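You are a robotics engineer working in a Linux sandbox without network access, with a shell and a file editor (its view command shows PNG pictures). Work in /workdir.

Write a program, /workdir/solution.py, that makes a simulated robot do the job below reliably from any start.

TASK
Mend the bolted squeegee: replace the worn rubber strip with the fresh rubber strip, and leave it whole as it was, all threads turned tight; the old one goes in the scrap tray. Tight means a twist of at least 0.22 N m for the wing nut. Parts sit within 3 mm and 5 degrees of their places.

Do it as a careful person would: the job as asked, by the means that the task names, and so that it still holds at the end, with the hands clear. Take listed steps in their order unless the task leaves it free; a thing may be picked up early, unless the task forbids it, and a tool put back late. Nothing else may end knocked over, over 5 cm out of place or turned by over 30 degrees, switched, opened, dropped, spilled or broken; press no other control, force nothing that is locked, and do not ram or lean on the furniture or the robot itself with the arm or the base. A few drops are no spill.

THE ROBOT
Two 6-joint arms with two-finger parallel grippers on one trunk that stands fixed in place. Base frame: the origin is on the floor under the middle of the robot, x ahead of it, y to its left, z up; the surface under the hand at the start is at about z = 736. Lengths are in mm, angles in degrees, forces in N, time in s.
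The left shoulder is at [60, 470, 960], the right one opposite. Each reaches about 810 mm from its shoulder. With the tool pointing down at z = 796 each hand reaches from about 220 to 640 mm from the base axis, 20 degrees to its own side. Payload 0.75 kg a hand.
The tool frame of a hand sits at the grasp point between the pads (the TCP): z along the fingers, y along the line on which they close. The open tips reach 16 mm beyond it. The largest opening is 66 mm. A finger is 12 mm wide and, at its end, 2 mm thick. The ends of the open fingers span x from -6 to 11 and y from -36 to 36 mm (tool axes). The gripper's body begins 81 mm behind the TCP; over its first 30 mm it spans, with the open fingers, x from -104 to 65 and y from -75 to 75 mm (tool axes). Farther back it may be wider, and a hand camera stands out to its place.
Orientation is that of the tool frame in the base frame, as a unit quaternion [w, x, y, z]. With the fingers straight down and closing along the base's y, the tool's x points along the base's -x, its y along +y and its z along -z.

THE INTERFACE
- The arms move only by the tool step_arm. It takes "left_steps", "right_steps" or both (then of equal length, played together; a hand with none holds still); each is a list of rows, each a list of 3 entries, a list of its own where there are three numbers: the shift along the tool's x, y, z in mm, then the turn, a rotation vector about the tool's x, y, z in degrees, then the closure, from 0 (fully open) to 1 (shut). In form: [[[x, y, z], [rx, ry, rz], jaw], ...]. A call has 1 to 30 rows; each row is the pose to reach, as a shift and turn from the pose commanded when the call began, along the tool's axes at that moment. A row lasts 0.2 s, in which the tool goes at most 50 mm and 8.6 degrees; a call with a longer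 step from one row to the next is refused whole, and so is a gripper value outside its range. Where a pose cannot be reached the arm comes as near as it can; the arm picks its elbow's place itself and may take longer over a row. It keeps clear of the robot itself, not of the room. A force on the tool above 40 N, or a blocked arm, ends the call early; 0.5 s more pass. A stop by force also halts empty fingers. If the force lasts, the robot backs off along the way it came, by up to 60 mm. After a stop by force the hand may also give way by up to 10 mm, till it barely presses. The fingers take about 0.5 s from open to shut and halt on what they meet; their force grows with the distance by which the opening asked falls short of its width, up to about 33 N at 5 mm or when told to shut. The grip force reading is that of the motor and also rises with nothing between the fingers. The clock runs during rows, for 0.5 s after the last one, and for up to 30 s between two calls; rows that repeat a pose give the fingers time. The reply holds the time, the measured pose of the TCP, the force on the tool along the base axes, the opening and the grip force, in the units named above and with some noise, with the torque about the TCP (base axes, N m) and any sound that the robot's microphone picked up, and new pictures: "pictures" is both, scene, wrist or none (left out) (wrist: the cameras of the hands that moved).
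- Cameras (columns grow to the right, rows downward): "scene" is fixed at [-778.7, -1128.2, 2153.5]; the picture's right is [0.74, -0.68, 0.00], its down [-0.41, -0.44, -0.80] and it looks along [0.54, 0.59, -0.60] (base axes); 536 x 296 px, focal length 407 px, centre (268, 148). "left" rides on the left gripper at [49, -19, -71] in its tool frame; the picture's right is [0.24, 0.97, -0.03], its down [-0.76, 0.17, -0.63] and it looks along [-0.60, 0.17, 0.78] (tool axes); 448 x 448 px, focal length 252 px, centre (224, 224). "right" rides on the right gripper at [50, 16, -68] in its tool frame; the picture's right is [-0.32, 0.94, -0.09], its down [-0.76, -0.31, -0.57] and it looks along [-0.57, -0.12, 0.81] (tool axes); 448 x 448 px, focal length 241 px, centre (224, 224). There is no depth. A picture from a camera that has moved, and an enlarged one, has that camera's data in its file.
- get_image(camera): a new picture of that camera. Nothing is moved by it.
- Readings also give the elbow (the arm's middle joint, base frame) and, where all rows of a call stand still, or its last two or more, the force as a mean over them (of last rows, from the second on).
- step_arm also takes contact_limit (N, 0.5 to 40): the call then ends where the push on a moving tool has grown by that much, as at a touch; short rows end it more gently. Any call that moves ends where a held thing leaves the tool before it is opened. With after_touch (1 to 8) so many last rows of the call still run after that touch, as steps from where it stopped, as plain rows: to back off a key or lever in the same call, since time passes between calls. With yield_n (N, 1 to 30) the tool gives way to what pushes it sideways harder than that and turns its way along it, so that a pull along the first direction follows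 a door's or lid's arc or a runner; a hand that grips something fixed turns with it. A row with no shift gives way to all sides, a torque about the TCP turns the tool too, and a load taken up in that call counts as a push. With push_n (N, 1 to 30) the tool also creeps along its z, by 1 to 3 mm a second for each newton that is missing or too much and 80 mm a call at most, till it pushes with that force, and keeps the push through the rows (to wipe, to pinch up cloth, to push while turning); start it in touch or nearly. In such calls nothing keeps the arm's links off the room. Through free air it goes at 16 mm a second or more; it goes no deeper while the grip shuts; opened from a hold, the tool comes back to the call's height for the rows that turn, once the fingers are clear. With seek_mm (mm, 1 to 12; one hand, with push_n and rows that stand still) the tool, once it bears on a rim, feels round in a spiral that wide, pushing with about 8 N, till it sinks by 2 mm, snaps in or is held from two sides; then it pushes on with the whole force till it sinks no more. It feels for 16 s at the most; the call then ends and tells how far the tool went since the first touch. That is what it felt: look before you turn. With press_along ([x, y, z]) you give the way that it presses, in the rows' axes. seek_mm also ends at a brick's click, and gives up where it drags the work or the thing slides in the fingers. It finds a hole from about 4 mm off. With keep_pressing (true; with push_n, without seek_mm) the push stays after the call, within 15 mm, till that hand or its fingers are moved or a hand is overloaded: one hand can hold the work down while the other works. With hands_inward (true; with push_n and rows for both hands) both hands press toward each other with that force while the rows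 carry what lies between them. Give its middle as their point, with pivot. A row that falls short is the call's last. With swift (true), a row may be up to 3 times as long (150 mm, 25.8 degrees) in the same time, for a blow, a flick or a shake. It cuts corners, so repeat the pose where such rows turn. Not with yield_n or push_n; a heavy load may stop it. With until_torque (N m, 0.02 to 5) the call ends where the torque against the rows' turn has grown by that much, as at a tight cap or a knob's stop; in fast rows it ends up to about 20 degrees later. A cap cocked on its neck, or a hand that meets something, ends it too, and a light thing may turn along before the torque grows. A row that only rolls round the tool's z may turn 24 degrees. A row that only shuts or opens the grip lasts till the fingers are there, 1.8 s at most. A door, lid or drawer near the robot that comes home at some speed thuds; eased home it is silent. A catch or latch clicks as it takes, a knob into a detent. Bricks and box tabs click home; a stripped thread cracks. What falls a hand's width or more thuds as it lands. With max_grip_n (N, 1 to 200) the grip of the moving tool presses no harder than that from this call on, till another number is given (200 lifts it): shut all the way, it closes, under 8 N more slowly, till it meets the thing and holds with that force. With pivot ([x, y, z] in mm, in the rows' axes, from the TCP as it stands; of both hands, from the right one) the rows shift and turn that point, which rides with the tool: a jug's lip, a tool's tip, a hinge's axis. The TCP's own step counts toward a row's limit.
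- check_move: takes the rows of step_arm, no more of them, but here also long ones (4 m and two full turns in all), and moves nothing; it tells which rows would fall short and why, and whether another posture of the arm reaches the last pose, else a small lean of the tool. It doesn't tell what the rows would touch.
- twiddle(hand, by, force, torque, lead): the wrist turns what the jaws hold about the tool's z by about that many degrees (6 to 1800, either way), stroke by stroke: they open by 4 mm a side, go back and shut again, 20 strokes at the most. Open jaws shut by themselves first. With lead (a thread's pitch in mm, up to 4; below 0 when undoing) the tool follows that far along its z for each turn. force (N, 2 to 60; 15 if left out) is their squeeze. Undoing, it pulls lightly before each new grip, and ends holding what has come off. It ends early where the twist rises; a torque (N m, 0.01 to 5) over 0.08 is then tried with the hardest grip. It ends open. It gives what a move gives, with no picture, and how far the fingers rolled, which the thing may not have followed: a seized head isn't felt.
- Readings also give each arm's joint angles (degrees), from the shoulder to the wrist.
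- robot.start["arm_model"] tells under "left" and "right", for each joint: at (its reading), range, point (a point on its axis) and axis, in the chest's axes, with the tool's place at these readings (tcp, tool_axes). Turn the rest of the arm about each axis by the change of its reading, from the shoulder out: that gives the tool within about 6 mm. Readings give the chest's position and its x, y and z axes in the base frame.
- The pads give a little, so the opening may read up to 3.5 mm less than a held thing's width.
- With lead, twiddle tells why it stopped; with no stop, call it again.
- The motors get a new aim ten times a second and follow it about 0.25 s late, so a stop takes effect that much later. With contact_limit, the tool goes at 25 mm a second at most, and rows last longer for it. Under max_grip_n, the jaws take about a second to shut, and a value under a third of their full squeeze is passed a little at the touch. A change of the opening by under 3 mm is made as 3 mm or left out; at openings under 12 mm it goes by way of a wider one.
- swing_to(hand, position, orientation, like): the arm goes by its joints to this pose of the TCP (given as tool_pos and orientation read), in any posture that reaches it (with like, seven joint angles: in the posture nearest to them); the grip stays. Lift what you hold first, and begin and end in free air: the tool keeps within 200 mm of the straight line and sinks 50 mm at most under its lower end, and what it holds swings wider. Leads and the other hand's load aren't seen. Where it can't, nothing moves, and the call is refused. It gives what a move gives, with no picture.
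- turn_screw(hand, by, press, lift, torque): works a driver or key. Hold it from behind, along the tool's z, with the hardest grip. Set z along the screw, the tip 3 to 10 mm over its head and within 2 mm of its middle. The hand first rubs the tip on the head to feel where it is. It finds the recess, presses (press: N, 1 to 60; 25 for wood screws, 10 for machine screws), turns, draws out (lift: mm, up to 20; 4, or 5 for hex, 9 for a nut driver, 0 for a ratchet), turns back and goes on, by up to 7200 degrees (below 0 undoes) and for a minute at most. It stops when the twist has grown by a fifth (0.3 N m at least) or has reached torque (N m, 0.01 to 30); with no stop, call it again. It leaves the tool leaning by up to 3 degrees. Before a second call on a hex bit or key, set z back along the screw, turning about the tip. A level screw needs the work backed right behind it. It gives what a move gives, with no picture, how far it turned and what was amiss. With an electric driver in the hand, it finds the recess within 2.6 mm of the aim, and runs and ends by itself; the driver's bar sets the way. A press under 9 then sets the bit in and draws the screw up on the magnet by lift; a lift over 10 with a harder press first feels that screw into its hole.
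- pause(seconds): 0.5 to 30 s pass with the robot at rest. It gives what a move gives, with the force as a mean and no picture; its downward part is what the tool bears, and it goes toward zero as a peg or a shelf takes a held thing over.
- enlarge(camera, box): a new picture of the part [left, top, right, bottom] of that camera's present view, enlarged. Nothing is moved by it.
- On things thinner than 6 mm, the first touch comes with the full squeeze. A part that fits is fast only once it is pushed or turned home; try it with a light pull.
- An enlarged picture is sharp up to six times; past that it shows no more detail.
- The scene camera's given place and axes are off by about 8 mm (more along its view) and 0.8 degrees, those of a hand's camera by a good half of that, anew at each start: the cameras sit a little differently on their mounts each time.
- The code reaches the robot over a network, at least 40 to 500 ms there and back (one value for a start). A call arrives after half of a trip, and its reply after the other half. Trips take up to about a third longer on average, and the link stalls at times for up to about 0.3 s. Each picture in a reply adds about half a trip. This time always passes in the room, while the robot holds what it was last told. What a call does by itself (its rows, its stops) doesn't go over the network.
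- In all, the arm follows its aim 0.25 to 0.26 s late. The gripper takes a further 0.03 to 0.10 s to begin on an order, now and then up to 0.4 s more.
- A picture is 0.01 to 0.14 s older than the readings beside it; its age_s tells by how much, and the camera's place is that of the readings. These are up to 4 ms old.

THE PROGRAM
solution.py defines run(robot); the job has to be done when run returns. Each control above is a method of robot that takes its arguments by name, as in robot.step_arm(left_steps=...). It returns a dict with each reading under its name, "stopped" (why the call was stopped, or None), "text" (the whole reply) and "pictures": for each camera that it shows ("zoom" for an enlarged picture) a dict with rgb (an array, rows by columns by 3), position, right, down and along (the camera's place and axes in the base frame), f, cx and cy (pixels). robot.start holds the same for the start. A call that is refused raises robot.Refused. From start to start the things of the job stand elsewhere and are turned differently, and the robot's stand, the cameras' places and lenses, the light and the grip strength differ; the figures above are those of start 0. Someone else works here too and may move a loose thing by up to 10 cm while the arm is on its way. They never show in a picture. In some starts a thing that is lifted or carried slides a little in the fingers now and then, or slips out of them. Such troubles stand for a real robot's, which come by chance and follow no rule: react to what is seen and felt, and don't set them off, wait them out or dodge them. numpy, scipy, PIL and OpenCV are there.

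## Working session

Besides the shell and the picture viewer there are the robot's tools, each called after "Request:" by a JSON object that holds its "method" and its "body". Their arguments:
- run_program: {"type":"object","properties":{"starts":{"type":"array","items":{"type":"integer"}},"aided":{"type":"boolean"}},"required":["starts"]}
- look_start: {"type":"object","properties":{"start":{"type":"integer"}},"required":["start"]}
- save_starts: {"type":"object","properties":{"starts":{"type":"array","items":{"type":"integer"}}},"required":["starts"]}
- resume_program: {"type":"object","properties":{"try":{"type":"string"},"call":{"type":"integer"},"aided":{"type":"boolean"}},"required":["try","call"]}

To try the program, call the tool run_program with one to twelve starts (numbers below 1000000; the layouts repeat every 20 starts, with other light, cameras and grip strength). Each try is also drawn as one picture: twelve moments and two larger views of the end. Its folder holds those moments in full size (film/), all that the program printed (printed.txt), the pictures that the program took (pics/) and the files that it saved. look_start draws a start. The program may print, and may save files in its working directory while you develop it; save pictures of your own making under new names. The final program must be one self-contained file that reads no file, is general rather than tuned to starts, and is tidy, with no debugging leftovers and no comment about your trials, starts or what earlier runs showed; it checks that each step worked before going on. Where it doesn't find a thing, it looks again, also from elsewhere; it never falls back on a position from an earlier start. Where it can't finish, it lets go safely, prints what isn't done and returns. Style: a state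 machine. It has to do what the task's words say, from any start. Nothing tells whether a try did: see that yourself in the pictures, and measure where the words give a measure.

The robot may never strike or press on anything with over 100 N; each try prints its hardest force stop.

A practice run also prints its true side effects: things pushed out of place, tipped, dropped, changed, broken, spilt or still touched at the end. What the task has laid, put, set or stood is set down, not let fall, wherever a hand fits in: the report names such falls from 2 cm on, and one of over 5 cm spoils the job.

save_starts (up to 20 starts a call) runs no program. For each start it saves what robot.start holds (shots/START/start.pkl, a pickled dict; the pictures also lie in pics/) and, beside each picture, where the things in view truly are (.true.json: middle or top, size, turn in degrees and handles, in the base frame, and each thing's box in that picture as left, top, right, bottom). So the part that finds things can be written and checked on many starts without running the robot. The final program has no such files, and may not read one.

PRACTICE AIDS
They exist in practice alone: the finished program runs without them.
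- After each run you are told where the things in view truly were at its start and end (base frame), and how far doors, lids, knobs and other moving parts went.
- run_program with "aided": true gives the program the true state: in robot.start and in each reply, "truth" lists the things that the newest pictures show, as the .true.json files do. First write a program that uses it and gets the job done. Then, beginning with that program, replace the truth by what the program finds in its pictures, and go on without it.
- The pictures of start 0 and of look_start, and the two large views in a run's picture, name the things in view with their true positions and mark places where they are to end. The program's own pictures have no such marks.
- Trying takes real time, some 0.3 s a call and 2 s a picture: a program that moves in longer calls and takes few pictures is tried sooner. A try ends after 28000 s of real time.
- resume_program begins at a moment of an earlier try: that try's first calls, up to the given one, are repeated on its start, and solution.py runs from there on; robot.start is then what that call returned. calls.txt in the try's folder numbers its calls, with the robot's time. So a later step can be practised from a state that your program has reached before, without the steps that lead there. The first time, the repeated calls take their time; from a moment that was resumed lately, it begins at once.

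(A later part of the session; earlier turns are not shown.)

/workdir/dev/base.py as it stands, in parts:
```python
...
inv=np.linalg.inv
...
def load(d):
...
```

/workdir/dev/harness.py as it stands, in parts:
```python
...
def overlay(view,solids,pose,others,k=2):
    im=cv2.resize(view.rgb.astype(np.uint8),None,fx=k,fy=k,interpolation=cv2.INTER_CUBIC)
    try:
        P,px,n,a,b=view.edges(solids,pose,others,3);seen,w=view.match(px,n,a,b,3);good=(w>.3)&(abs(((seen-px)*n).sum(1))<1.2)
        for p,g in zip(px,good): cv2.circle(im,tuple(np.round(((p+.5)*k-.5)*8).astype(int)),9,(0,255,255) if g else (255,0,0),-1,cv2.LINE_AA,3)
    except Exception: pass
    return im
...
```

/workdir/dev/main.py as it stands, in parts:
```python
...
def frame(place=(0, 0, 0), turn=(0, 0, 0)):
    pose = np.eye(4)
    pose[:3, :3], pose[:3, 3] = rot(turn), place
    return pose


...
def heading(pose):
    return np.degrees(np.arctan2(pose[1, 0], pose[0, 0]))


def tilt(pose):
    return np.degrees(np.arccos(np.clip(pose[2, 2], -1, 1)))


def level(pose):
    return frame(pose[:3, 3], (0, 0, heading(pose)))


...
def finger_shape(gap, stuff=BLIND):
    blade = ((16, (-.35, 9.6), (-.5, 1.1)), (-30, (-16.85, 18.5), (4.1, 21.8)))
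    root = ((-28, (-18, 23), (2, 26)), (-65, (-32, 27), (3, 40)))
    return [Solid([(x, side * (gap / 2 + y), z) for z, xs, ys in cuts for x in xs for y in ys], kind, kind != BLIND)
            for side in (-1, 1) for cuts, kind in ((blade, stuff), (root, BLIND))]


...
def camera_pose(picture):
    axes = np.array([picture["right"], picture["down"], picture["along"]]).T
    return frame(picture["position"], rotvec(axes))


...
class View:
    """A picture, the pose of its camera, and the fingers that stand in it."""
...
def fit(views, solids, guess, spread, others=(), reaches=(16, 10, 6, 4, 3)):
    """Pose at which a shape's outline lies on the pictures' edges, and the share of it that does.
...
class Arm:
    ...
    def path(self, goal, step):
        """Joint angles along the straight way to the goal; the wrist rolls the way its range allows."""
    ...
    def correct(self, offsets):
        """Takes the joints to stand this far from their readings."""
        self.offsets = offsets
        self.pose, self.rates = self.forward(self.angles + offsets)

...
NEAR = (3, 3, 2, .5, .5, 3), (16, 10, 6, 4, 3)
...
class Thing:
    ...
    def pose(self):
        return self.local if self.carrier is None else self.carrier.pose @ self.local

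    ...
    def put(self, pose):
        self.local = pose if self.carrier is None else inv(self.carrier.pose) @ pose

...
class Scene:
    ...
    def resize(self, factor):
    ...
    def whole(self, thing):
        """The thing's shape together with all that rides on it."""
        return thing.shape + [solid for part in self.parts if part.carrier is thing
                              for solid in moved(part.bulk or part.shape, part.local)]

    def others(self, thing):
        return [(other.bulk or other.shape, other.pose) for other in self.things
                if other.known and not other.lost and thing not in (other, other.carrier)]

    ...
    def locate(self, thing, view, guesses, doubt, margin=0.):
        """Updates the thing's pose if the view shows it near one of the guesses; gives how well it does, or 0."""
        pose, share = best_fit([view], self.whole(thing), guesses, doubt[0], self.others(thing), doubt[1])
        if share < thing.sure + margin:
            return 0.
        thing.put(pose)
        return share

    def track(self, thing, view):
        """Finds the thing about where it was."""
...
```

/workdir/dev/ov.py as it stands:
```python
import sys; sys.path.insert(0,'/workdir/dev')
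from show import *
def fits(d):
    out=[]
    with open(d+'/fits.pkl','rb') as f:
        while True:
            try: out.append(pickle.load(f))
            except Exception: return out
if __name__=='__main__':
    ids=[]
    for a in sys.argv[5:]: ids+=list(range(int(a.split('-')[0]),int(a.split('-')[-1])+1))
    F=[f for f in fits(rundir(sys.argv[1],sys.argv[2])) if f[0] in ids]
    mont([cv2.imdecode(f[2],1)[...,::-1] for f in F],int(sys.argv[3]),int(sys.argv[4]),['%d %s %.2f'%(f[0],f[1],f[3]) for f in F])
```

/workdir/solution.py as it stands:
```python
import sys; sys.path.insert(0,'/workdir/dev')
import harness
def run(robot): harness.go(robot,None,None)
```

Request:
{"method": "run_program", "body": {"starts": [111,115,117,119], "aided": true}}

```text
start 111: the program ran to its end; ended at 3031 s after 1664 calls; force stops 0; side effects: sq handle on the floor; sq fresh on the floor; sq bar on the floor; sq nut0 on the floor; sq nut1 on the floor; sq nut2 on the floor; picture: runs/055_start111/film.png
truly, at the start (base frame, mm): bolted squeegee middle [408.0, 100.0, 765.0], turned -69.0 degrees; fresh rubber strip middle [421.0, 407.0, 767.0], turned -92.0 degrees; clamp bar middle [381.0, 90.0, 770.0], turned -69.0 degrees; wing nut middle [357.0, 151.0, 783.0], turned -69.0 degrees; wing nut middle [381.0, 90.0, 784.0], turned -157.0 degrees; wing nut middle [405.0, 28.0, 783.0], turned -69.0 degrees; worn rubber strip middle [371.0, 85.0, 762.0], turned -69.0 degrees; scrap top [505.0, -180.0, 750.0], turned -86.0 degrees; squeegee parts board middle [521.0, 403.0, 756.0], turned -92.0 degrees; scrap tray middle [505.0, -180.0, 761.0], turned -86.0 degrees; leaflet middle [797.0, 127.0, 879.0], turned -93.0 degrees
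truly, at the end (base frame, mm): bolted squeegee middle [368.0, -75.0, 25.0], turned 59.0 degrees; fresh rubber strip middle [402.0, -96.0, 22.0], turned 59.0 degrees; clamp bar middle [392.0, -90.0, 30.0], turned 59.0 degrees; wing nut middle [358.0, -147.0, 43.0], turned 56.0 degrees; wing nut middle [392.0, -90.0, 43.0], turned 51.0 degrees; wing nut middle [426.0, -33.0, 43.0], turned 112.0 degrees; worn rubber strip middle [503.0, -183.0, 754.0], turned 94.0 degrees; scrap top [509.0, -180.0, 750.0], turned -86.0 degrees; squeegee parts board middle [521.0, 403.0, 756.0], turned -92.0 degrees; scrap tray middle [509.0, -180.0, 761.0], turned -86.0 degrees
1276 tighten: wing nut is not where it was; Not done: the wing nut is not fast in its place.

start 115: the program ran to its end; ended at 1989 s after 1244 calls; force stops 0; side effects: none; picture: runs/055_start115/film.png
truly, at the start (base frame, mm): bolted squeegee middle [388.0, 157.0, 768.0], turned -82.0 degrees; fresh rubber strip middle [336.0, 447.0, 770.0], turned -86.0 degrees; clamp bar middle [360.0, 153.0, 773.0], turned -82.0 degrees; wing nut middle [351.0, 219.0, 788.0], turned 71.0 degrees; wing nut middle [360.0, 153.0, 788.0], turned -75.0 degrees; wing nut middle [369.0, 87.0, 787.0], turned 87.0 degrees; worn rubber strip middle [349.0, 152.0, 765.0], turned -82.0 degrees; scrap top [519.0, -139.0, 753.0], turned -83.0 degrees; squeegee parts board middle [435.0, 455.0, 759.0], turned -86.0 degrees; scrap tray middle [519.0, -139.0, 764.0], turned -83.0 degrees; leaflet middle [739.0, 237.0, 882.0], turned -82.0 degrees
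truly, at the end (base frame, mm): bolted squeegee middle [356.0, 183.0, 768.0], turned -88.0 degrees; fresh rubber strip middle [317.0, 181.0, 765.0], turned -88.0 degrees; clamp bar middle [327.0, 181.0, 773.0], turned -88.0 degrees; wing nut middle [326.0, 248.0, 787.0], turned -165.0 degrees; wing nut middle [328.0, 182.0, 787.0], turned -170.0 degrees; wing nut middle [330.0, 115.0, 787.0], turned 176.0 degrees; worn rubber strip middle [520.0, -136.0, 758.0], turned 96.0 degrees; scrap top [517.0, -138.0, 753.0], turned -83.0 degrees; squeegee parts board middle [435.0, 455.0, 759.0], turned -86.0 degrees; scrap tray middle [517.0, -138.0, 764.0], turned -83.0 degrees
46 survey_tray: views of the right camera do not agr; 693 fit_on: clamp bar does not go onto the studs; Done: the fresh strip is clamped, the wing nuts are tight an

start 117: the program ran to its end; ended at 1670 s after 1227 calls; force stops 0; side effects: none; picture: runs/055_start117/film.png
truly, at the start (base frame, mm): bolted squeegee middle [346.0, 103.0, 762.0], turned -72.0 degrees; fresh rubber strip middle [303.0, 391.0, 764.0], turned -89.0 degrees; clamp bar middle [316.0, 93.0, 767.0], turned -72.0 degrees; wing nut middle [294.0, 162.0, 783.0], turned 39.0 degrees; wing nut middle [317.0, 93.0, 783.0], turned 92.0 degrees; wing nut middle [339.0, 24.0, 784.0], turned -136.0 degrees; worn rubber strip middle [305.0, 89.0, 758.0], turned -72.0 degrees; scrap top [392.0, -184.0, 745.0], turned -109.0 degrees; scrap tray middle [392.0, -184.0, 756.0], turned -109.0 degrees; squeegee parts board middle [412.0, 392.0, 752.0], turned -89.0 degrees; leaflet middle [710.0, 140.0, 874.0], turned -92.0 degrees
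truly, at the end (base frame, mm): bolted squeegee middle [324.0, 114.0, 762.0], turned -75.0 degrees; fresh rubber strip middle [282.0, 102.0, 758.0], turned 105.0 degrees; clamp bar middle [294.0, 106.0, 767.0], turned -74.0 degrees; wing nut middle [275.0, 176.0, 782.0], turned -50.0 degrees; wing nut middle [294.0, 106.0, 782.0], turned 130.0 degrees; wing nut middle [313.0, 36.0, 782.0], turned 127.0 degrees; worn rubber strip middle [394.0, -183.0, 750.0], turned 71.0 degrees; scrap top [391.0, -182.0, 745.0], turned -109.0 degrees; squeegee parts board middle [412.0, 392.0, 752.0], turned -89.0 degrees; scrap tray middle [391.0, -182.0, 756.0], turned -109.0 degrees
583 fit_on: fresh strip has twisted out of the f; 612 pick: fingers shut on 0 mm, not on 50 mm; 621 pick: fresh strip is not where it was; 763 pick: wing nut is not where it was; Done: the fresh strip is clamped, the wing nuts are tight an

start 119: the program ran to its end; ended at 2053 s after 1349 calls; force stops 0; side effects: none; picture: runs/055_start119/film.png
truly, at the start (base frame, mm): bolted squeegee middle [400.0, 274.0, 762.0], turned -117.0 degrees; fresh rubber strip middle [345.0, 548.0, 764.0], turned -99.0 degrees; clamp bar middle [371.0, 288.0, 767.0], turned -117.0 degrees; wing nut middle [405.0, 355.0, 784.0], turned 30.0 degrees; wing nut middle [371.0, 288.0, 783.0], turned -117.0 degrees; wing nut middle [338.0, 222.0, 783.0], turned -117.0 degrees; worn rubber strip middle [360.0, 294.0, 758.0], turned -117.0 degrees; scrap top [463.0, -79.0, 745.0], turned -108.0 degrees; scrap tray middle [463.0, -79.0, 755.0], turned -108.0 degrees; squeegee parts board middle [456.0, 531.0, 751.0], turned -99.0 degrees
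truly, at the end (base frame, mm): bolted squeegee middle [360.0, 307.0, 762.0], turned -116.0 degrees; fresh rubber strip middle [319.0, 326.0, 758.0], turned -116.0 degrees; clamp bar middle [332.0, 321.0, 767.0], turned -116.0 degrees; wing nut middle [364.0, 388.0, 783.0], turned -25.0 degrees; wing nut middle [331.0, 321.0, 783.0], turned -25.0 degrees; wing nut middle [298.0, 254.0, 783.0], turned -49.0 degrees; worn rubber strip middle [466.0, -77.0, 749.0], turned -108.0 degrees; scrap top [466.0, -79.0, 745.0], turned -107.0 degrees; squeegee parts board middle [458.0, 538.0, 751.0], turned -100.0 degrees
1308 screw_on: ped in row 4 (left hand): the held t; Done: the fresh strip is clamped, the wing nuts are tight an
```

```bash
cd /workdir; cp dev/final_054.py solution.py; cat dev/lg.py | head -20; grep -n "STATE\|SETBACK" runs/055_start111/out.txt | tail -22; python3 dev/lg.py 055 111 1225-1280 bo | cut -c1-170
```

```text
import sys,glob,re
d=glob.glob(f'/workdir/runs/{int(sys.argv[1]):03d}_start{sys.argv[2]}')[0];a,b=map(int,sys.argv[3].split('-'));keep=sys.argv[4].split(',') if len(sys.argv)>4 else []
for l in open(d+'/out.txt'):
    m=re.match(r'(\d+) ',l)
    if m and a<=int(m.group(1))<=b:
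        if '  true' in l:
            t=[x for x in re.findall(r'\w\w\[.*?\]/\S+',l) if x[:2] in keep]
            if t: print('     ',*t)
        else: print(re.sub(r' +',' ',l.rstrip())[:230])
1052:883 === STATE tighten wing nut
1075:902 === STATE pick wing nut
1089:912 === STATE fit_on wing nut
1120:940 === STATE screw_on wing nut
1250:1049 === STATE tighten wing nut
1275:1068 === STATE draw_near wing nut
1293:1082 === STATE pick wing nut
1308:1096 === STATE fit_on wing nut
1340:1124 === STATE screw_on wing nut
1468:1232 === STATE tighten wing nut
1518:1276 !!! SETBACK tighten the wing nut is not where it was
1520:1276 === STATE recover wing nut
1580:1318 === STATE recover wing nut
1640:1360 === STATE recover wing nut
1700:1402 === STATE recover wing nut
1760:1444 === STATE recover wing nut
1820:1486 === STATE recover wing nut
1880:1528 === STATE recover wing nut
1940:1570 === STATE recover wing nut
2000:1612 === STATE recover wing nut
2060:1654 === STATE recover wing nut
2065:1660 === STATE give_up wing nut
1225 l grip 0 31.2
1226 press 4.0 [259.5 95.8 796.6]
1228 roll 180 q5 -102 STOP [258.6 96.7 794.8] 31.2
1229 press 0 [258.6 96.7 794.9]
1230 l grip 44 44.0
1231 roll -128 q5 24 [258.8 96.4 794.9] 44.0
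      bo[329, 106, 765]/-147/0
1232 SEE squeegee 0.84 [313.9 133.9 746.1] h -56.6 d [ 0.5 -0.7 0.3 0.2 0.1 -1.4]
1232 SEE wing nut 0.80 [258.8 97.2 773.1] h 18.9 d [ 0.3 0. -0.4 0. 0. -5.6] loc [ 0.2 -66.1 27. ]
1232 === STATE tighten wing nut
1233 roll 67 q5 -42 [258.4 96.5 794.9] 44.0
1237 l settle 4 [ 0.2 -0.2 0. 0.3 -0.3 -0.2]
1238 l grip 0 12.2
1239 press 9.0 [255.7 97.1 793.7]
1240 roll 45 q5 -86 [256.6 101.7 791.6] 12.4
1241 press 0 [256.7 101.8 791.6]
1242 l grip 44 44.4
1243 l move [256.7 101.8 799.1] err [-0.4 1.1 0.4 0.1 0. 0.1] q5 -87
      bo[332, 93, 765]/-163/0
1244 SEE squeegee 0.12 FAIL [314.9 132.7 745.9] h -56.8 d [ 0.7 -1.1 -0.2 0. -0. -0.1]
1244 SEE squeegee 0.93 [326.3 124.4 746.5] h -72.1 d [ 5. 5. 0.4 0.4 0.1 -1.4]
1244 SEE wing nut 0.81 [263. 103.7 772.9] h -26.9 d [-0.2 -0.1 -0.5 0. 0. 9.6] loc [ 0. -66.6 26.5]
1245 roll -177 q5 89 [256.7 100.9 799.9] 44.4
1246 l settle 1 [-0.1 0.5 -0.6 0.3 -0.4 0.2]
1247 l grip 0 12.2
1248 press 12.0 [262.8 107.3 793.7]
1250 roll 45 q5 76 STOP [261.8 112.3 790.9] 12.4
1251 press 0 [261.8 112.2 791. ]
1252 l grip 44 44.2
1253 l move [261.7 112.1 799.5] err [-0.5 0.2 -0.5 -0.2 -0. -0.1] q5 76
      bo[330, 81, 765]/-179/0
1254 SEE squeegee 0.12 FAIL [326.4 120.5 746.5] h -76.2 d [ 0.3 -3.8 -0. 0. 0.1 -4.2]
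1254 SEE squeegee 0.79 [330. 113.7 745.6] h -88.3 d [ 0.8 5.2 -0.9 0.1 -0.1 -2.3]
1254 SEE wing nut 0.84 [264.1 112.3 772.5] h -44.5 d [ 0.5 0.5 0.5 0. 0. -1.3] loc [ -0.5 -65.9 27.1]
1255 roll 4 q5 72 [261.7 111.1 800.4] 44.2
1256 l settle 1 [ 0.4 -0.2 0.3 -0.5 -0.1 0.1]
1257 l grip 0 12.2
1258 press 15.0 [262.1 116.6 788.3]
1260 roll 45 q5 65 STOP [261.4 119.5 788.1] 12.4
1261 press 0 [261.4 119.5 788.1]
1262 l grip 44 44.4
1263 l move [261.4 119.5 798.3] err [-0.4 -0.3 0.5 -0.3 -0.1 0.1] q5 65
      bo[324, 76, 765]/169/0
1264 SEE squeegee 0.16 FAIL [329.7 111.4 745. ] h -91.6 d [-0.8 -2.8 -0.5 0.1 0. -3.2]
1264 SEE squeegee 0.77 [330. 108. 745.1] h -100.5 d [-0.2 1.9 -0.4 0. -0.1 -5.1]
1264 SEE wing nut 0.82 [265.2 120.4 772.2] h -56.7 d [ 0.5 0.3 0.1 0. 0. -0. ] loc [ -0.4 -65.9 27.2]
1265 roll 6 q5 60 [262.3 119.2 799.7] 44.4
1268 l settle 3 [-0.5 0.5 0.5 -0.4 0.1 0.1]
1269 l grip 0 12.4
1270 press 18.0 [261.4 128.4 783.6]
1271 roll 45 q5 15 [260.1 133.2 777.7] 12.0
1272 press 0 [260. 133.1 777.7]
1273 l grip 44 44.0
1274 l move [259.8 133. 797.7] err [ 0.5 -0.1 -0.3 -0.3 -0.2 -0.1] q5 15
      bo[368, -75, 25]/59/0
1275 SEE squeegee 0.09 FAIL [332.2 107.3 745.7] h -100.0 d [ 1.7 -1.1 0.6 -0. -0. 0.4]
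1275 SEE squeegee 0.11 FAIL [326.3 92.2 745.1] h -114.0 d [ 0.6 -0.7 0. 0. -0. 0.4]
1276 SEE squeegee 0.07 FAIL [332. 107.5 745.3] h -98.4 d [ 1.4 -0.8 0.2 0. 0.1 2.1]
1276 SEE squeegee 0.08 FAIL [319.6 86.4 745.1] h -121.3 d [-2.2 0.7 0. -0. -0. 0.1]
1276 !!! SETBACK tighten the wing nut is not where it was
1276 === STATE recover wing nut
1278 r grip 54 52.2
1279 r move [ 300. -423.1 994.9] err [ 0.3 0.2 0.3 0.1 0. -0.1] q5 15
```

```bash
cd /workdir; cat dev/mm.py; python3 dev/mm.py 4 360 55:111:1082,1232,1244,1254,1264,1275 ; grep "true" runs/055_start111/out.txt | grep -o "^[0-9]* \|bo\[[^ ]* [^ ]* [^ ]*" | tr '\n' ' ' | sed 's/\([0-9]*\)  bo/\n\1 bo/g' | awk 'NR%9==0{print $1,$2,$3,$4}'; python3 dev/lg.py 055 111 1049-1082 bo | cut -c1-150
```

```text
# mm.py cols size run:start:ids[o] ...   (o = overlay)
import sys; sys.path.insert(0,'/workdir/dev')
from ov import *
ims=[];lab=[]
for a in sys.argv[3:]:
    r,s,ids=a.split(':');o=ids.endswith('o');ids=ids.rstrip('o')
    ids=[i for x in ids.split(',') for i in range(int(x.split('-')[0]),int(x.split('-')[-1])+1)];d=rundir(r,s)
    if o:
        for f in fits(d):
            if f[0] in ids: ims.append(cv2.imdecode(f[2],1)[...,::-1]);lab.append('s%s %d %s %.2f'%(s,f[0],f[1],f[3]))
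    else:
        for x in pics(d):
            if x[0] in ids: ims.append(x[2]['rgb']);lab.append(f's{s} {x[0]}')
mont(ims,int(sys.argv[1]),int(sys.argv[2]),lab)
20 bo[408, 100, 765]/-69/0
40 bo[408, 100, 765]/-69/0
100 bo[408, 99, 765]/-68/0
179 bo[407, 99, 765]/-68/0
233 bo[407, 99, 765]/-68/0
299 bo[408, 98, 765]/-68/0
366 bo[408, 99, 765]/-68/0
419 bo[409, 99, 765]/-68/0
500 bo[410, 98, 765]/-67/0
550 bo[410, 98, 765]/-67/0
580 bo[410, 98, 765]/-68/0
603 bo[409, 99, 765]/-68/0
643 bo[409, 99, 765]/-68/0
696 bo[407, 104, 765]/-68/0
739 bo[407, 105, 765]/-68/0
793 bo[405, 108, 765]/-69/0
874 bo[400, 111, 765]/-71/0
919 bo[398, 110, 765]/-77/0
989 bo[391, 111, 765]/-79/0
1068 bo[317, 107, 765]/-133/0
1105 bo[335, 106, 765]/-134/0
1173 bo[333, 108, 765]/-138/0
1254 bo[330, 81, 765]/-179/0
1296 bo[368, -75, 25]/59/0
1314 bo[368, -75, 25]/59/0
1338 bo[368, -75, 25]/59/0
1356 bo[368, -75, 25]/59/0
1380 bo[368, -75, 25]/59/0
1398 bo[368, -75, 25]/59/0
1422 bo[368, -75, 25]/59/0
1440 bo[368, -75, 25]/59/0
1464 bo[368, -75, 25]/59/0
1482 bo[368, -75, 25]/59/0
1506 bo[368, -75, 25]/59/0
1524 bo[368, -75, 25]/59/0
1548 bo[368, -75, 25]/59/0
1566 bo[368, -75, 25]/59/0
1590 bo[368, -75, 25]/59/0
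1608 bo[368, -75, 25]/59/0
1632 bo[368, -75, 25]/59/0
1650 bo[368, -75, 25]/59/0
      bo[359, 103, 765]/-103/0
1049 SEE squeegee 0.93 [331.9 112.2 745.3] h -11.6 d [-8.2 0.8 -0.6 0. 0.4 -6.5]
1049 SEE wing nut 0.82 [345.9 177.8 772.6] h 12.4 d [ 0.6 0.6 0.2 -0. -0. 2.6] loc [ 0.4 67.1 27.2]
1049 === STATE tighten wing nut
1050 roll -57 q5 113 [345.5 177.8 796.3] 44.0
1051 l settle 1 [-0.1 -0.7 0.2 -0.5 -0.5 -0.3]
1052 l grip 0 12.2
1053 press 9.0 [347.2 180.3 795.1]
1054 roll 45 q5 71 [346.7 180.8 794.9] 12.4
1055 press 0 [346.8 180.9 795. ]
1056 l grip 44 44.2
1057 l move [346.5 181.2 798.5] err [ 0.8 -0.6 0.6 -0.2 -0.2 -0. ] q5 72
      bo[337, 104, 765]/-119/0
1058 SEE squeegee 0.03 FAIL [332.4 112.1 745.2] h -11.3 d [ 0. -0.7 -0.1 -0. -0. 0.3]
1058 SEE squeegee 0.94 [311.9 121. 745.2] h -28.4 d [ 1.9 -1.1 -0.1 0.3 0.3 4.2]
1058 SEE wing nut 0.80 [343.9 179.6 772.2] h -32.6 d [ 0.3 0.4 -0.4 -0. 0. -8.2] loc [ 0.1 66.9 26.9]
1059 roll 3 q5 69 [345.9 181.7 798.9] 44.2
1060 l settle 1 [ 0.6 0.4 -0.1 0.6 -0.1 -0.1]
1061 l grip 0 12.0
1062 press 12.0 [346.1 180. 794.8]
1064 roll 45 q5 56 STOP [344.9 180. 794.5] 12.4
1065 press 0 [344.9 180. 794.5]
1066 l grip 44 44.2
1067 l move [345. 179.9 798. ] err [ 0.6 -0.5 0.6 -0.1 -0.1 -0. ] q5 56
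      bo[317, 107, 765]/-133/0
1068 SEE squeegee 0.06 FAIL [311.3 120.2 745. ] h -28.4 d [-1. -1.1 -0.2 -0. 0. -0. ]
1068 SEE squeegee 0.93 [296.4 130.7 745.4] h -42.9 d [-2.7 -0.1 0.2 0.3 0.2 -0.6]
1068 SEE wing nut 0.73 [342.1 179.4 772.3] h -44.7 d [ 0.3 0.3 -0.1 -0. -0. 2.4] loc [ 0. 66.8 26.7]
1068 === STATE draw_near wing nut
1069 l move [344.5 180.4 844.9] err [ 0.2 -0.4 -0.2 -0.2 -0.1 -0.2] q5 56
1071 l move [374.1 130.3 844.9] err [ 0.2 0.2 1.2 -0.2 -0.3 0.1] q5 -101
1072 l move [374.1 130.3 805.8] err [ 0.1 0.1 0.4 -0.1 -0.1 0.1] q5 -103
      bo[317, 107, 765]/-133/0
1073 SEE squeegee 0.73 [298. 131. 744.6] h -42.8 d [ 1.2 0. -0.8 0.1 0. 0.1]
1074 l move [375.3 130.5 795. ] err [-0.1 -0.6 1.2 -0. 0.3 0.3] q5 -104
1075 l move [375.3 130.5 775. ] err [-0.4 -0.8 -0. -0.3 0.2 0. ] q5 -104
      bo[317, 107, 765]/-133/0
1076 SEE squeegee 0.68 FAIL [298. 131. 744.3] h -42.9 d [ 0. 0. -0.3 0.1 -0.1 -0. ]
1076 SEE squeegee 0.68 [298. 131. 744.3] h -42.9 d [ 0. 0. -0.3 0.1 -0.1 -0. ]
1077 l settle 1 [-0.3 0.5 -0.7 0.1 0.1 -0. ]
1078 l grip 0 29.8
1079 l move [396. 130. 775.4] err [ 2.4 0.7 0.2 0.1 -0.1 0.3] q5 -106
1080 l grip 42 41.8
1081 l move [393.9 128.9 815.3] err [ 0.1 -1.4 0.2 -0.3 -0. 0. ] q5 -104
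      bo[335, 106, 765]/-134/0
1082 SEE squeegee 0.75 [316.6 130.2 743.9] h -43.3 d [-1.7 -0.8 -0.5 0.1 0.1 -0.4]
1082 === STATE pick wing nut
```

View /workdir/pics/m.png

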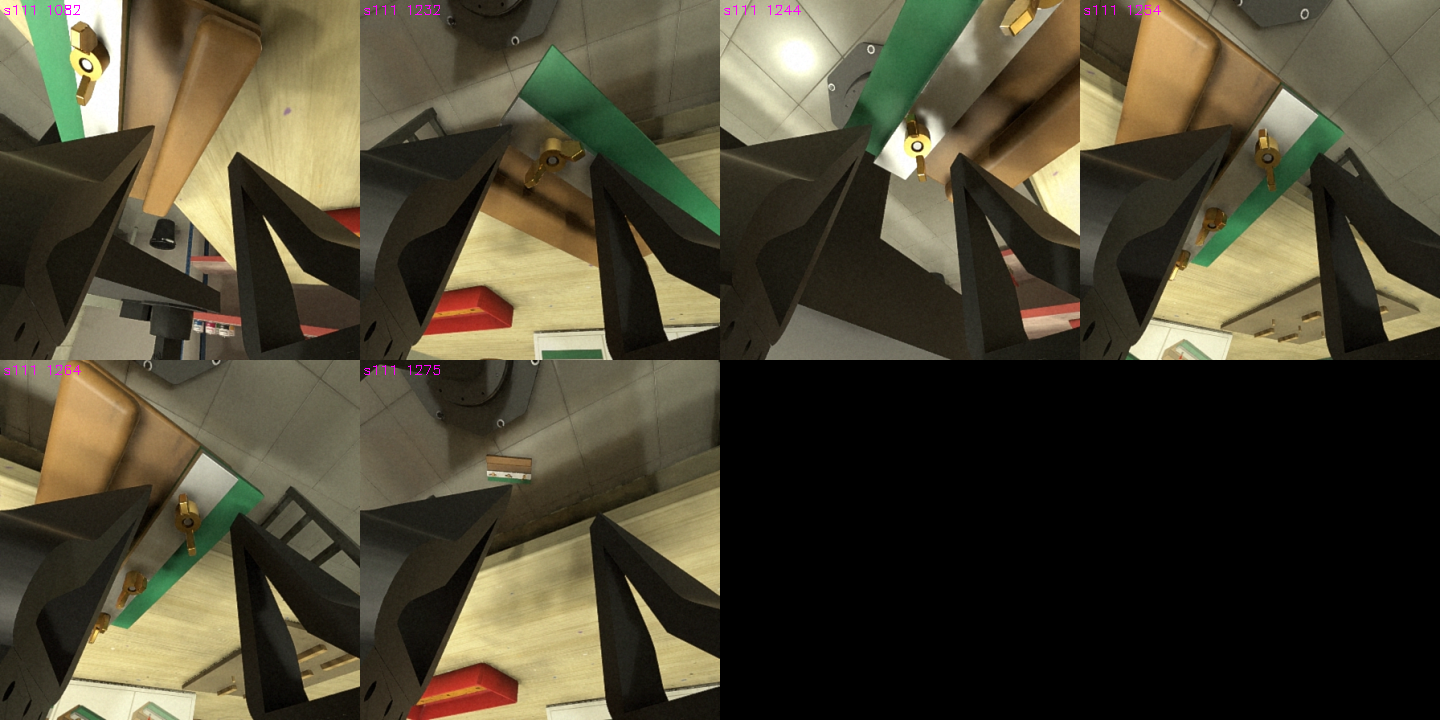

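```bash
cd /workdir; cat dev/ov.py | head -30; python3 dev/lg.py 055 111 902-945 wi,bo | cut -c1-170; grep CAL runs/055_start111/out.txt
```

```text
import sys; sys.path.insert(0,'/workdir/dev')
from show import *
def fits(d):
    out=[]
    with open(d+'/fits.pkl','rb') as f:
        while True:
            try: out.append(pickle.load(f))
            except Exception: return out
if __name__=='__main__':
    ids=[]
    for a in sys.argv[5:]: ids+=list(range(int(a.split('-')[0]),int(a.split('-')[-1])+1))
    F=[f for f in fits(rundir(sys.argv[1],sys.argv[2])) if f[0] in ids]
    mont([cv2.imdecode(f[2],1)[...,::-1] for f in F],int(sys.argv[3]),int(sys.argv[4]),['%d %s %.2f'%(f[0],f[1],f[3]) for f in F])
      bo[398, 110, 765]/-77/0 wi[589, 478, 766]/-92/0 wi[371, 103, 783]/-85/0 wi[586, 325, 766]/-93/0
902 SEE squeegee 0.95 [371.7 105.7 745.6] h 13.9 d [-1.6 -1.1 0.5 -0.2 0.6 -2.3]
902 SEE wing nut 0.88 [371.8 106.8 772.6] h 4.1 d [-0.1 1. -0.1 -0. -0. -4. ] loc [ 0.1 1. 27. ]
902 === STATE pick wing nut
903 l move [373.8 109.9 844.9] err [-0.7 0.5 -0.7 -0.2 0. -0.2] q5 112
904 l move [587.5 485.1 844.9] err [ 0.8 -0.1 0.8 -0.1 -0.3 0.1] q5 -4
905 l move [587.5 485.1 806.3] err [-0.6 0.1 1.2 -0.1 -0.1 0.1] q5 -4
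      bo[398, 110, 765]/-77/0 wi[589, 478, 766]/-92/0 wi[371, 103, 783]/-85/0 wi[586, 325, 766]/-93/0
906 SEE wing nut 0.89 [588.8 485.8 752.8] h 178.4 d [ 1.2 0.8 0.5 -0. 0. -0.5]
907 l move [588.8 485.8 796.9] err [ 1. 1.1 1.8 0.1 -0.3 0.2] q5 -4
908 l move [588.8 485.8 776.9] err [ 1.3 0.3 1.3 -0.1 -0.4 -0.1] q5 -4
      bo[398, 110, 765]/-77/0 wi[589, 478, 766]/-92/0 wi[371, 103, 783]/-85/0 wi[586, 325, 766]/-93/0
909 SEE wing nut 0.89 [587.8 485. 752.4] h 178.4 d [-1. -0.9 -0.4 -0. -0. 0.1]
910 l grip 0 31.2
911 l move [588.6 485.6 800.3] err [-0.6 -0.4 -2.1 -0.1 0. -0.1] q5 -4
      bo[398, 110, 765]/-77/0 wi[591, 480, 793]/-92/0 wi[371, 103, 783]/-85/0 wi[586, 325, 766]/-93/0
912 SEE wing nut 0.89 [588.8 486.6 780.1] h 178.2 d [ 0.4 1.2 0.6 0.2 -0. -0.3] loc [ 0.4 0.5 22.3]
912 === STATE fit_on wing nut
913 l move [589.2 486. 844.9] err [ 0.9 -0.1 -0.1 0. -0.1 -0.1] q5 -4
914 l move [355.9 171.6 844.9] err [ 0.3 -0.6 0.4 -0.2 -0.2 0.1] q5 150
915 l move [355.9 171.6 823.9] err [-0. -0.1 1.4 -0. -0. 0.2] q5 150
      bo[398, 110, 765]/-77/0 wi[355, 167, 813]/15/0 wi[371, 103, 783]/-85/0 wi[586, 325, 766]/-93/0
916 SEE wing nut 0.91 [355.6 171.2 800. ] h -75.0 d [ 0.1 0.1 -0.1 -0.1 -0.5 0.3] loc [ 0.3 0.4 22.4]
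      bo[398, 110, 765]/-77/0 wi[355, 167, 813]/15/0 wi[371, 103, 783]/-85/0 wi[586, 325, 766]/-93/0
917 SEE squeegee 0.79 [371.9 106.1 745.1] h 13.7 d [ 0.4 -0.6 -0.5 -0.3 0.5 -0.2]
918 l move [356.7 171. 815.4] err [-0.2 0.4 1.8 0. -0.3 0.1] q5 149
      bo[398, 110, 765]/-77/0 wi[356, 165, 804]/14/1 wi[371, 103, 783]/-85/0 wi[586, 325, 766]/-93/0
919 SEE wing nut 0.88 [356.3 170.1 791.2] h -75.5 d [-0. -0. -0. -0.2 0. -0.1] loc [ 0.4 0.4 22.5]
919 SEE squeegee 0.74 [371.5 106.3 745.2] h 13.8 d [-0.4 0.2 0.1 -0.4 0.6 0.1]
920 l settle 1 [-0.2 0.1 0.7 -0.1 -0.5 -0. ]
      bo[398, 110, 765]/-77/0 wi[356, 166, 799]/14/1 wi[371, 103, 783]/-85/0 wi[586, 325, 766]/-93/0
921 SEE wing nut 0.86 [355.7 170.7 786.3] h -75.3 d [-0. 0.1 -0. 0.2 0.2 -0. ] loc [ 0.3 0.5 22.5]
921 SEE squeegee 0.73 [371.8 106.3 745.1] h 13.7 d [ 0.2 0.1 -0.1 -0.4 0.6 -0.1]
928 l settle 7 [ 0.2 -0.3 -0.1 -0.1 -0.4 -0.2]
929 dip [ 0.3 -0.5 3.9 -0.6 -0.9 -0.2]
930 press 4.0 [355.3 172.5 799. ]
931 roll 2 q5 148 [355.3 172.6 799. ] 31.2
932 roll -4 q5 151 [355.3 172.6 799. ] 31.2
933 roll 4 q5 148 [355.3 172.7 799. ] 31.2
934 roll -2 q5 149 [355.2 172.7 799. ] 31.2
936 roll 289 q5 -139 [353.4 174.3 797.5] 31.2
937 press 0 [353.5 174.4 797.5]
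      bo[395, 111, 765]/-78/0 wi[353, 170, 788]/87/0 wi[367, 105, 783]/-87/0 wi[586, 325, 766]/-93/0
938 SEE wing nut 0.89 [353. 174.1 775.3] h -3.6 d [-0.2 -0.3 0.4 -0.7 -1.4 -0. ] loc [ 0.1 0.8 22.1]
938 SEE squeegee 0.65 FAIL [368.4 109.2 744.7] h 12.2 d [-3.3 2.8 -0.4 0. 0.1 -1.4]
938 SEE squeegee 0.74 [367.8 109.4 743.9] h 12.1 d [ 2.2 -3.5 -1.2 -0. 0.3 -1.5]
939 l grip 44 44.0
940 l move [353.5 174.4 837.5] err [-1.2 0.8 0.4 -0.1 -0.2 -0. ] q5 -139
940 === STATE screw_on wing nut
942 l move [354. 174.3 830.7] err [ 0.1 0.1 -0.3 -0.2 0.3 -0. ] q5 57
      bo[395, 111, 765]/-78/0 wi[353, 170, 789]/87/0 wi[367, 105, 783]/-87/0 wi[586, 325, 766]/-93/0
943 SEE squeegee 0.95 [367.1 109.2 745.4] h 12.4 d [-0.7 -0.2 1.5 -0.1 0.5 0.3]
943 SEE wing nut 0.81 [353. 174.6 778. ] h -3.0 d [ 0. 0.5 -0.1 -0. -0. 4.6] loc [ 0.1 66.9 32.6]
944 l move [353. 174.6 822.1] err [ 0.2 -0.4 0. 0.1 -0.1 0.1] q5 56
945 l move [353. 174.6 802.1] err [-0.5 -0.4 -0. -0.3 -0. -0. ] q5 57
CAL [-0.  -0.1  0.4 -1.9 -0.   0.8] 0.948 left over 0.71
CAL [ 0.  -0.2  0.1  2.8  1.7 -4.2] 1.002 left over 1.61
```

```bash
cd /workdir; python3 - <<'E'
import glob,cv2,numpy as np,re
ids=[775,779,782,786,790,791,795,797,816,818,820,828,829,833,837,850,987,991,992,1001,1009,1029,1082,1084,1102]
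ims=[]
for i in ids:
    im=cv2.imread(f'runs/054_start111/pics/{i}_left.png')[120:260,170:310];im=cv2.resize(im,(300,300),interpolation=cv2.INTER_CUBIC);cv2.putText(im,str(i),(4,16),0,.55,(0,255,255),2);ims.append(im)
cv2.imwrite('pics/m.png',np.vstack([np.hstack(ims[i:i+5]) for i in range(0,len(ims),5)]))
E
```

```text
(no output)
```

View /workdir/pics/m.png

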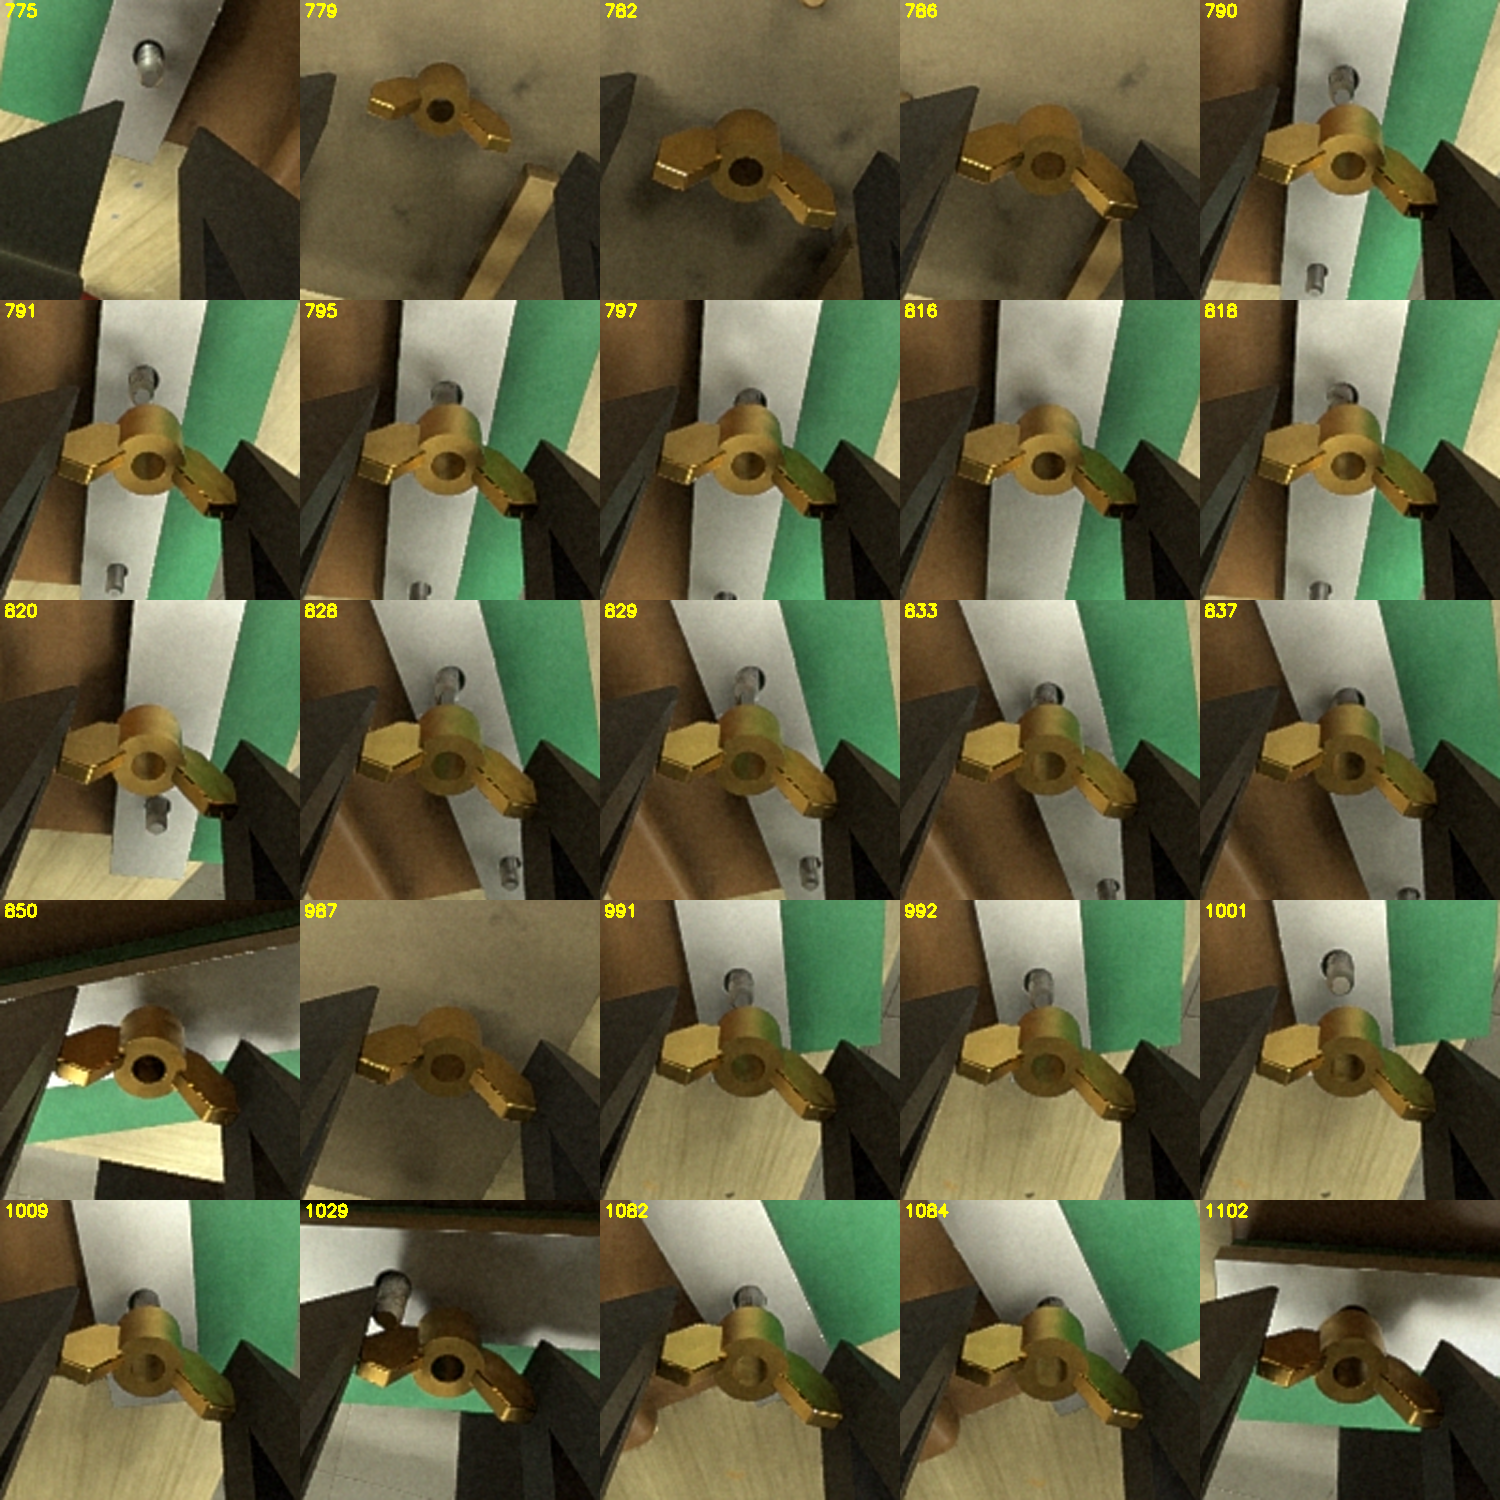

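```bash
cd /workdir; cat runs/054_start111/pics/992_left.json | head -c 700; ls runs/055_start111/st | tr '\n' ' '; cat > dev/r54.py <<'E'
import sys,pickle,json,cv2,numpy as np
sys.path.insert(0,'/workdir/dev')
import main as M; from main import *
from harness import overlay
u=pickle.Unpickler(open('/workdir/runs/055_start111/st/912.pkl','rb'));u.persistent_load=lambda i:None;d,name=u.load()
sc,arm=d['scene'],d['left'];H=sc.handle
st=json.load(open('/workdir/runs/054_start111/pics/000_left.json'))
def cam(j):
    j=j.get('camera',j) if isinstance(j.get('camera'),dict) else j;return j
nominal=inv(arm.tool_at_home)@camera_pose(cam(st))
def view(i):
    j=cam(json.load(open(f'/workdir/runs/054_start111/pics/{i}_left.json')));j['rgb']=cv2.imread(f'/workdir/runs/054_start111/pics/{i}_left.png')[...,::-1]
    tool=camera_pose(j)@inv(nominal);off=arm.offsets;arm.correct(off*0);arm.angles=arm.path(tool,50)[-1];arm.correct(off)
    return View(j,arm.pose@arm.camera,[(finger_shape(31.2),arm.pose)])
if __name__=='__main__':
    ims=[]
    v=view(1001);H.put(frame((365,124,745.3),(0,0,7)));print(sc.locate(H,v,[H.pose],NEAR),H.pose[:3,3],heading(H.pose));good=level(H.pose)
    for i in (991,992,1001,1009,1074,1075,1082,1084):
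        v=view(i);H.put(good);print(i,'nut',round(sc.track(d['part'],v),2),d['part'].pose[:3,3],d['part'].local[:3,3],round(tilt(d['part'].local),1))
        p,s=fit([v],sc.whole(H),good,NEAR[0],sc.others(H),NEAR[1]);print('   first',round(s,2),(inv(good)@p)[:3,3],(inv(p)@d['part'].pose)[:3,3])
        ims.append(overlay(v,sc.whole(H),p,sc.others(H),1))
        s=sc.track(H,v);print('   track',round(s,2),(inv(good)@H.pose)[:3,3])
    cv2.imwrite('/workdir/pics/m.png',np.vstack([np.hstack(ims[i:i+4]) for i in (0,4)])[...,::-1])
E
python3 dev/r54.py
```

```text
{"position": [360.1, 105.8, 894.3], "right": [-0.989, -0.1473, -0.0173], "down": [-0.1261, 0.7739, 0.6207], "along": [-0.078, 0.616, -0.7839], "f": 238.5, "cx": 224.0, "cy": 224.0, "age_s": 0.05}1049.pkl 1068.pkl 1082.pkl 1096.pkl 1124.pkl 1232.pkl 1276.pkl 1318.pkl 1360.pkl 1402.pkl 1444.pkl 1486.pkl 1528.pkl 1570.pkl 1612.pkl 1654.pkl 1660.pkl 2.pkl 217.pkl 228.pkl 24.pkl 366.pkl 377.pkl 45.pkl 535.pkl 546.pkl 562.pkl 573.pkl 604.pkl 623.pkl 632.pkl 644.pkl 675.pkl 689.pkl 699.pkl 718.pkl 732.pkl 742.pkl 778.pkl 883.pkl 902.pkl 912.pkl 940.pkl 0.6222222222222222 [364.4 123.3 745.4] 16.917491102145764
991 nut 0.89 [351.9 164.4 799.2] [ 0.5  0.4 23.1] 179.7
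   first 0.68 [0.5 0.1 0.1] [-0.3 43.  53.8]
   track 1 [ 0.5 -0.1  0.1]
992 nut 0.87 [351.9 164.6 799. ] [ 0.4  0.4 23.4] 179.6
   first 0.67 [0.5 0.1 0.1] [-0.3 43.1 53.5]
   track 1 [0.6 0.1 0. ]
1001 nut 0.83 [350.  171.7 790.9] [ 0.3  0.4 23.6] 179.5
   first 0.62 [ 0. -0.  0.] [ 0.4 50.6 45.5]
   track 1 [0.  7.8 0. ]
1009 nut 0.84 [352.6 165.5 786.1] [ 0.4  0.4 23.6] 179.2
   first 0.7 [ 0.1 -0.  -0.1] [ 1.  43.9 40.8]
   track 1 [ 0.1 -0.  -0.1]
1074 nut 0.83 [348.6 190.2 800.2] [ 0.8  0.7 22.4] 179.0
   first 0.52 [ 1.   1.5 -0.7] [ 0.1 67.3 55.4]
   track 0.0 [-0.  0.  0.]
1075 nut 0.86 [348.4 189.7 801. ] [ 1.3  0.6 21.5] 179.1
   first 0.47 [1.  0.9 0.5] [ 0.  67.4 55.1]
   track 0.0 [-0.  0.  0.]
1082 nut 0.74 [349.2 190.4 789.4] [ 1.5  0.5 21.1] 179.6
   first 0.6 [-0.1 -0.1  2.4] [ 1.1 69.  41.5]
   track 1 [-0.1 -0.1  2.4]
1084 nut 0.69 [349.  187.4 789.4] [ 1.7  0.5 20.9] 179.3
   first 0.6 [-0.2 -0.5  2.3] [ 0.3 66.5 41.7]
   track 1 [-0.2 -0.5  2.3]
```

```bash
cd /workdir; cat > dev/r54b.py <<'E'
from r54 import *
ims=[]
for i,y0 in ((992,0),(1001,0),(1009,0),(1075,24),(1082,24),(1084,24)):
    v=view(i);sc.track(d['part'],v);good=frame((364.4,123.3,745.4),(0,0,16.9))@frame((0,y0-23.5,0));row=[]
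    for dy in range(-16,17,4):
        p,s=fit([v],sc.whole(H),good@frame((0,dy,0)),NEAR[0],sc.others(H),NEAR[1]);row.append('%d>%.1f:%.2f'%(dy,(inv(good)@p)[1,3],s))
        if dy==0: ims.append(overlay(v,sc.whole(H),p,sc.others(H),1))
    print(i,*row)
cv2.imwrite('/workdir/pics/m.png',np.vstack([np.hstack(ims[i:i+3]) for i in (0,3)])[...,::-1])
E
cd dev; python3 r54b.py
```

```text
992 -16>-16.1:0.55 -12>-11.5:0.55 -8>-7.1:0.56 -4>-3.2:0.50 0>0.5:0.54 4>4.0:0.56 8>8.0:0.60 12>12.0:0.60 16>16.0:0.63
1001 -16>-16.3:0.53 -12>-11.5:0.54 -8>-8.9:0.56 -4>-0.6:0.62 0>0.8:0.64 4>3.8:0.45 8>7.4:0.53 12>12.0:0.55 16>15.6:0.57
1009 -16>-16.3:0.52 -12>-12.0:0.42 -8>-8.1:0.44 -4>-4.4:0.48 0>-0.0:0.54 4>4.0:0.57 8>8.0:0.60 12>12.2:0.64 16>16.0:0.64
1075 -16>-15.7:0.51 -12>-12.5:0.38 -8>-8.4:0.41 -4>-1.2:0.54 0>1.0:0.50 4>1.5:0.50 8>2.4:0.47 12>11.2:0.47 16>15.0:0.49
1082 -16>-15.7:0.40 -12>-11.4:0.42 -8>-7.8:0.44 -4>-0.8:0.59 0>-0.6:0.60 4>0.2:0.57 8>1.7:0.47 12>12.4:0.44 16>15.1:0.47
1084 -16>-15.1:0.42 -12>-11.7:0.43 -8>-8.4:0.45 -4>-1.2:0.58 0>-1.0:0.61 4>-0.1:0.56 8>1.7:0.46 12>11.2:0.48 16>15.7:0.47
```

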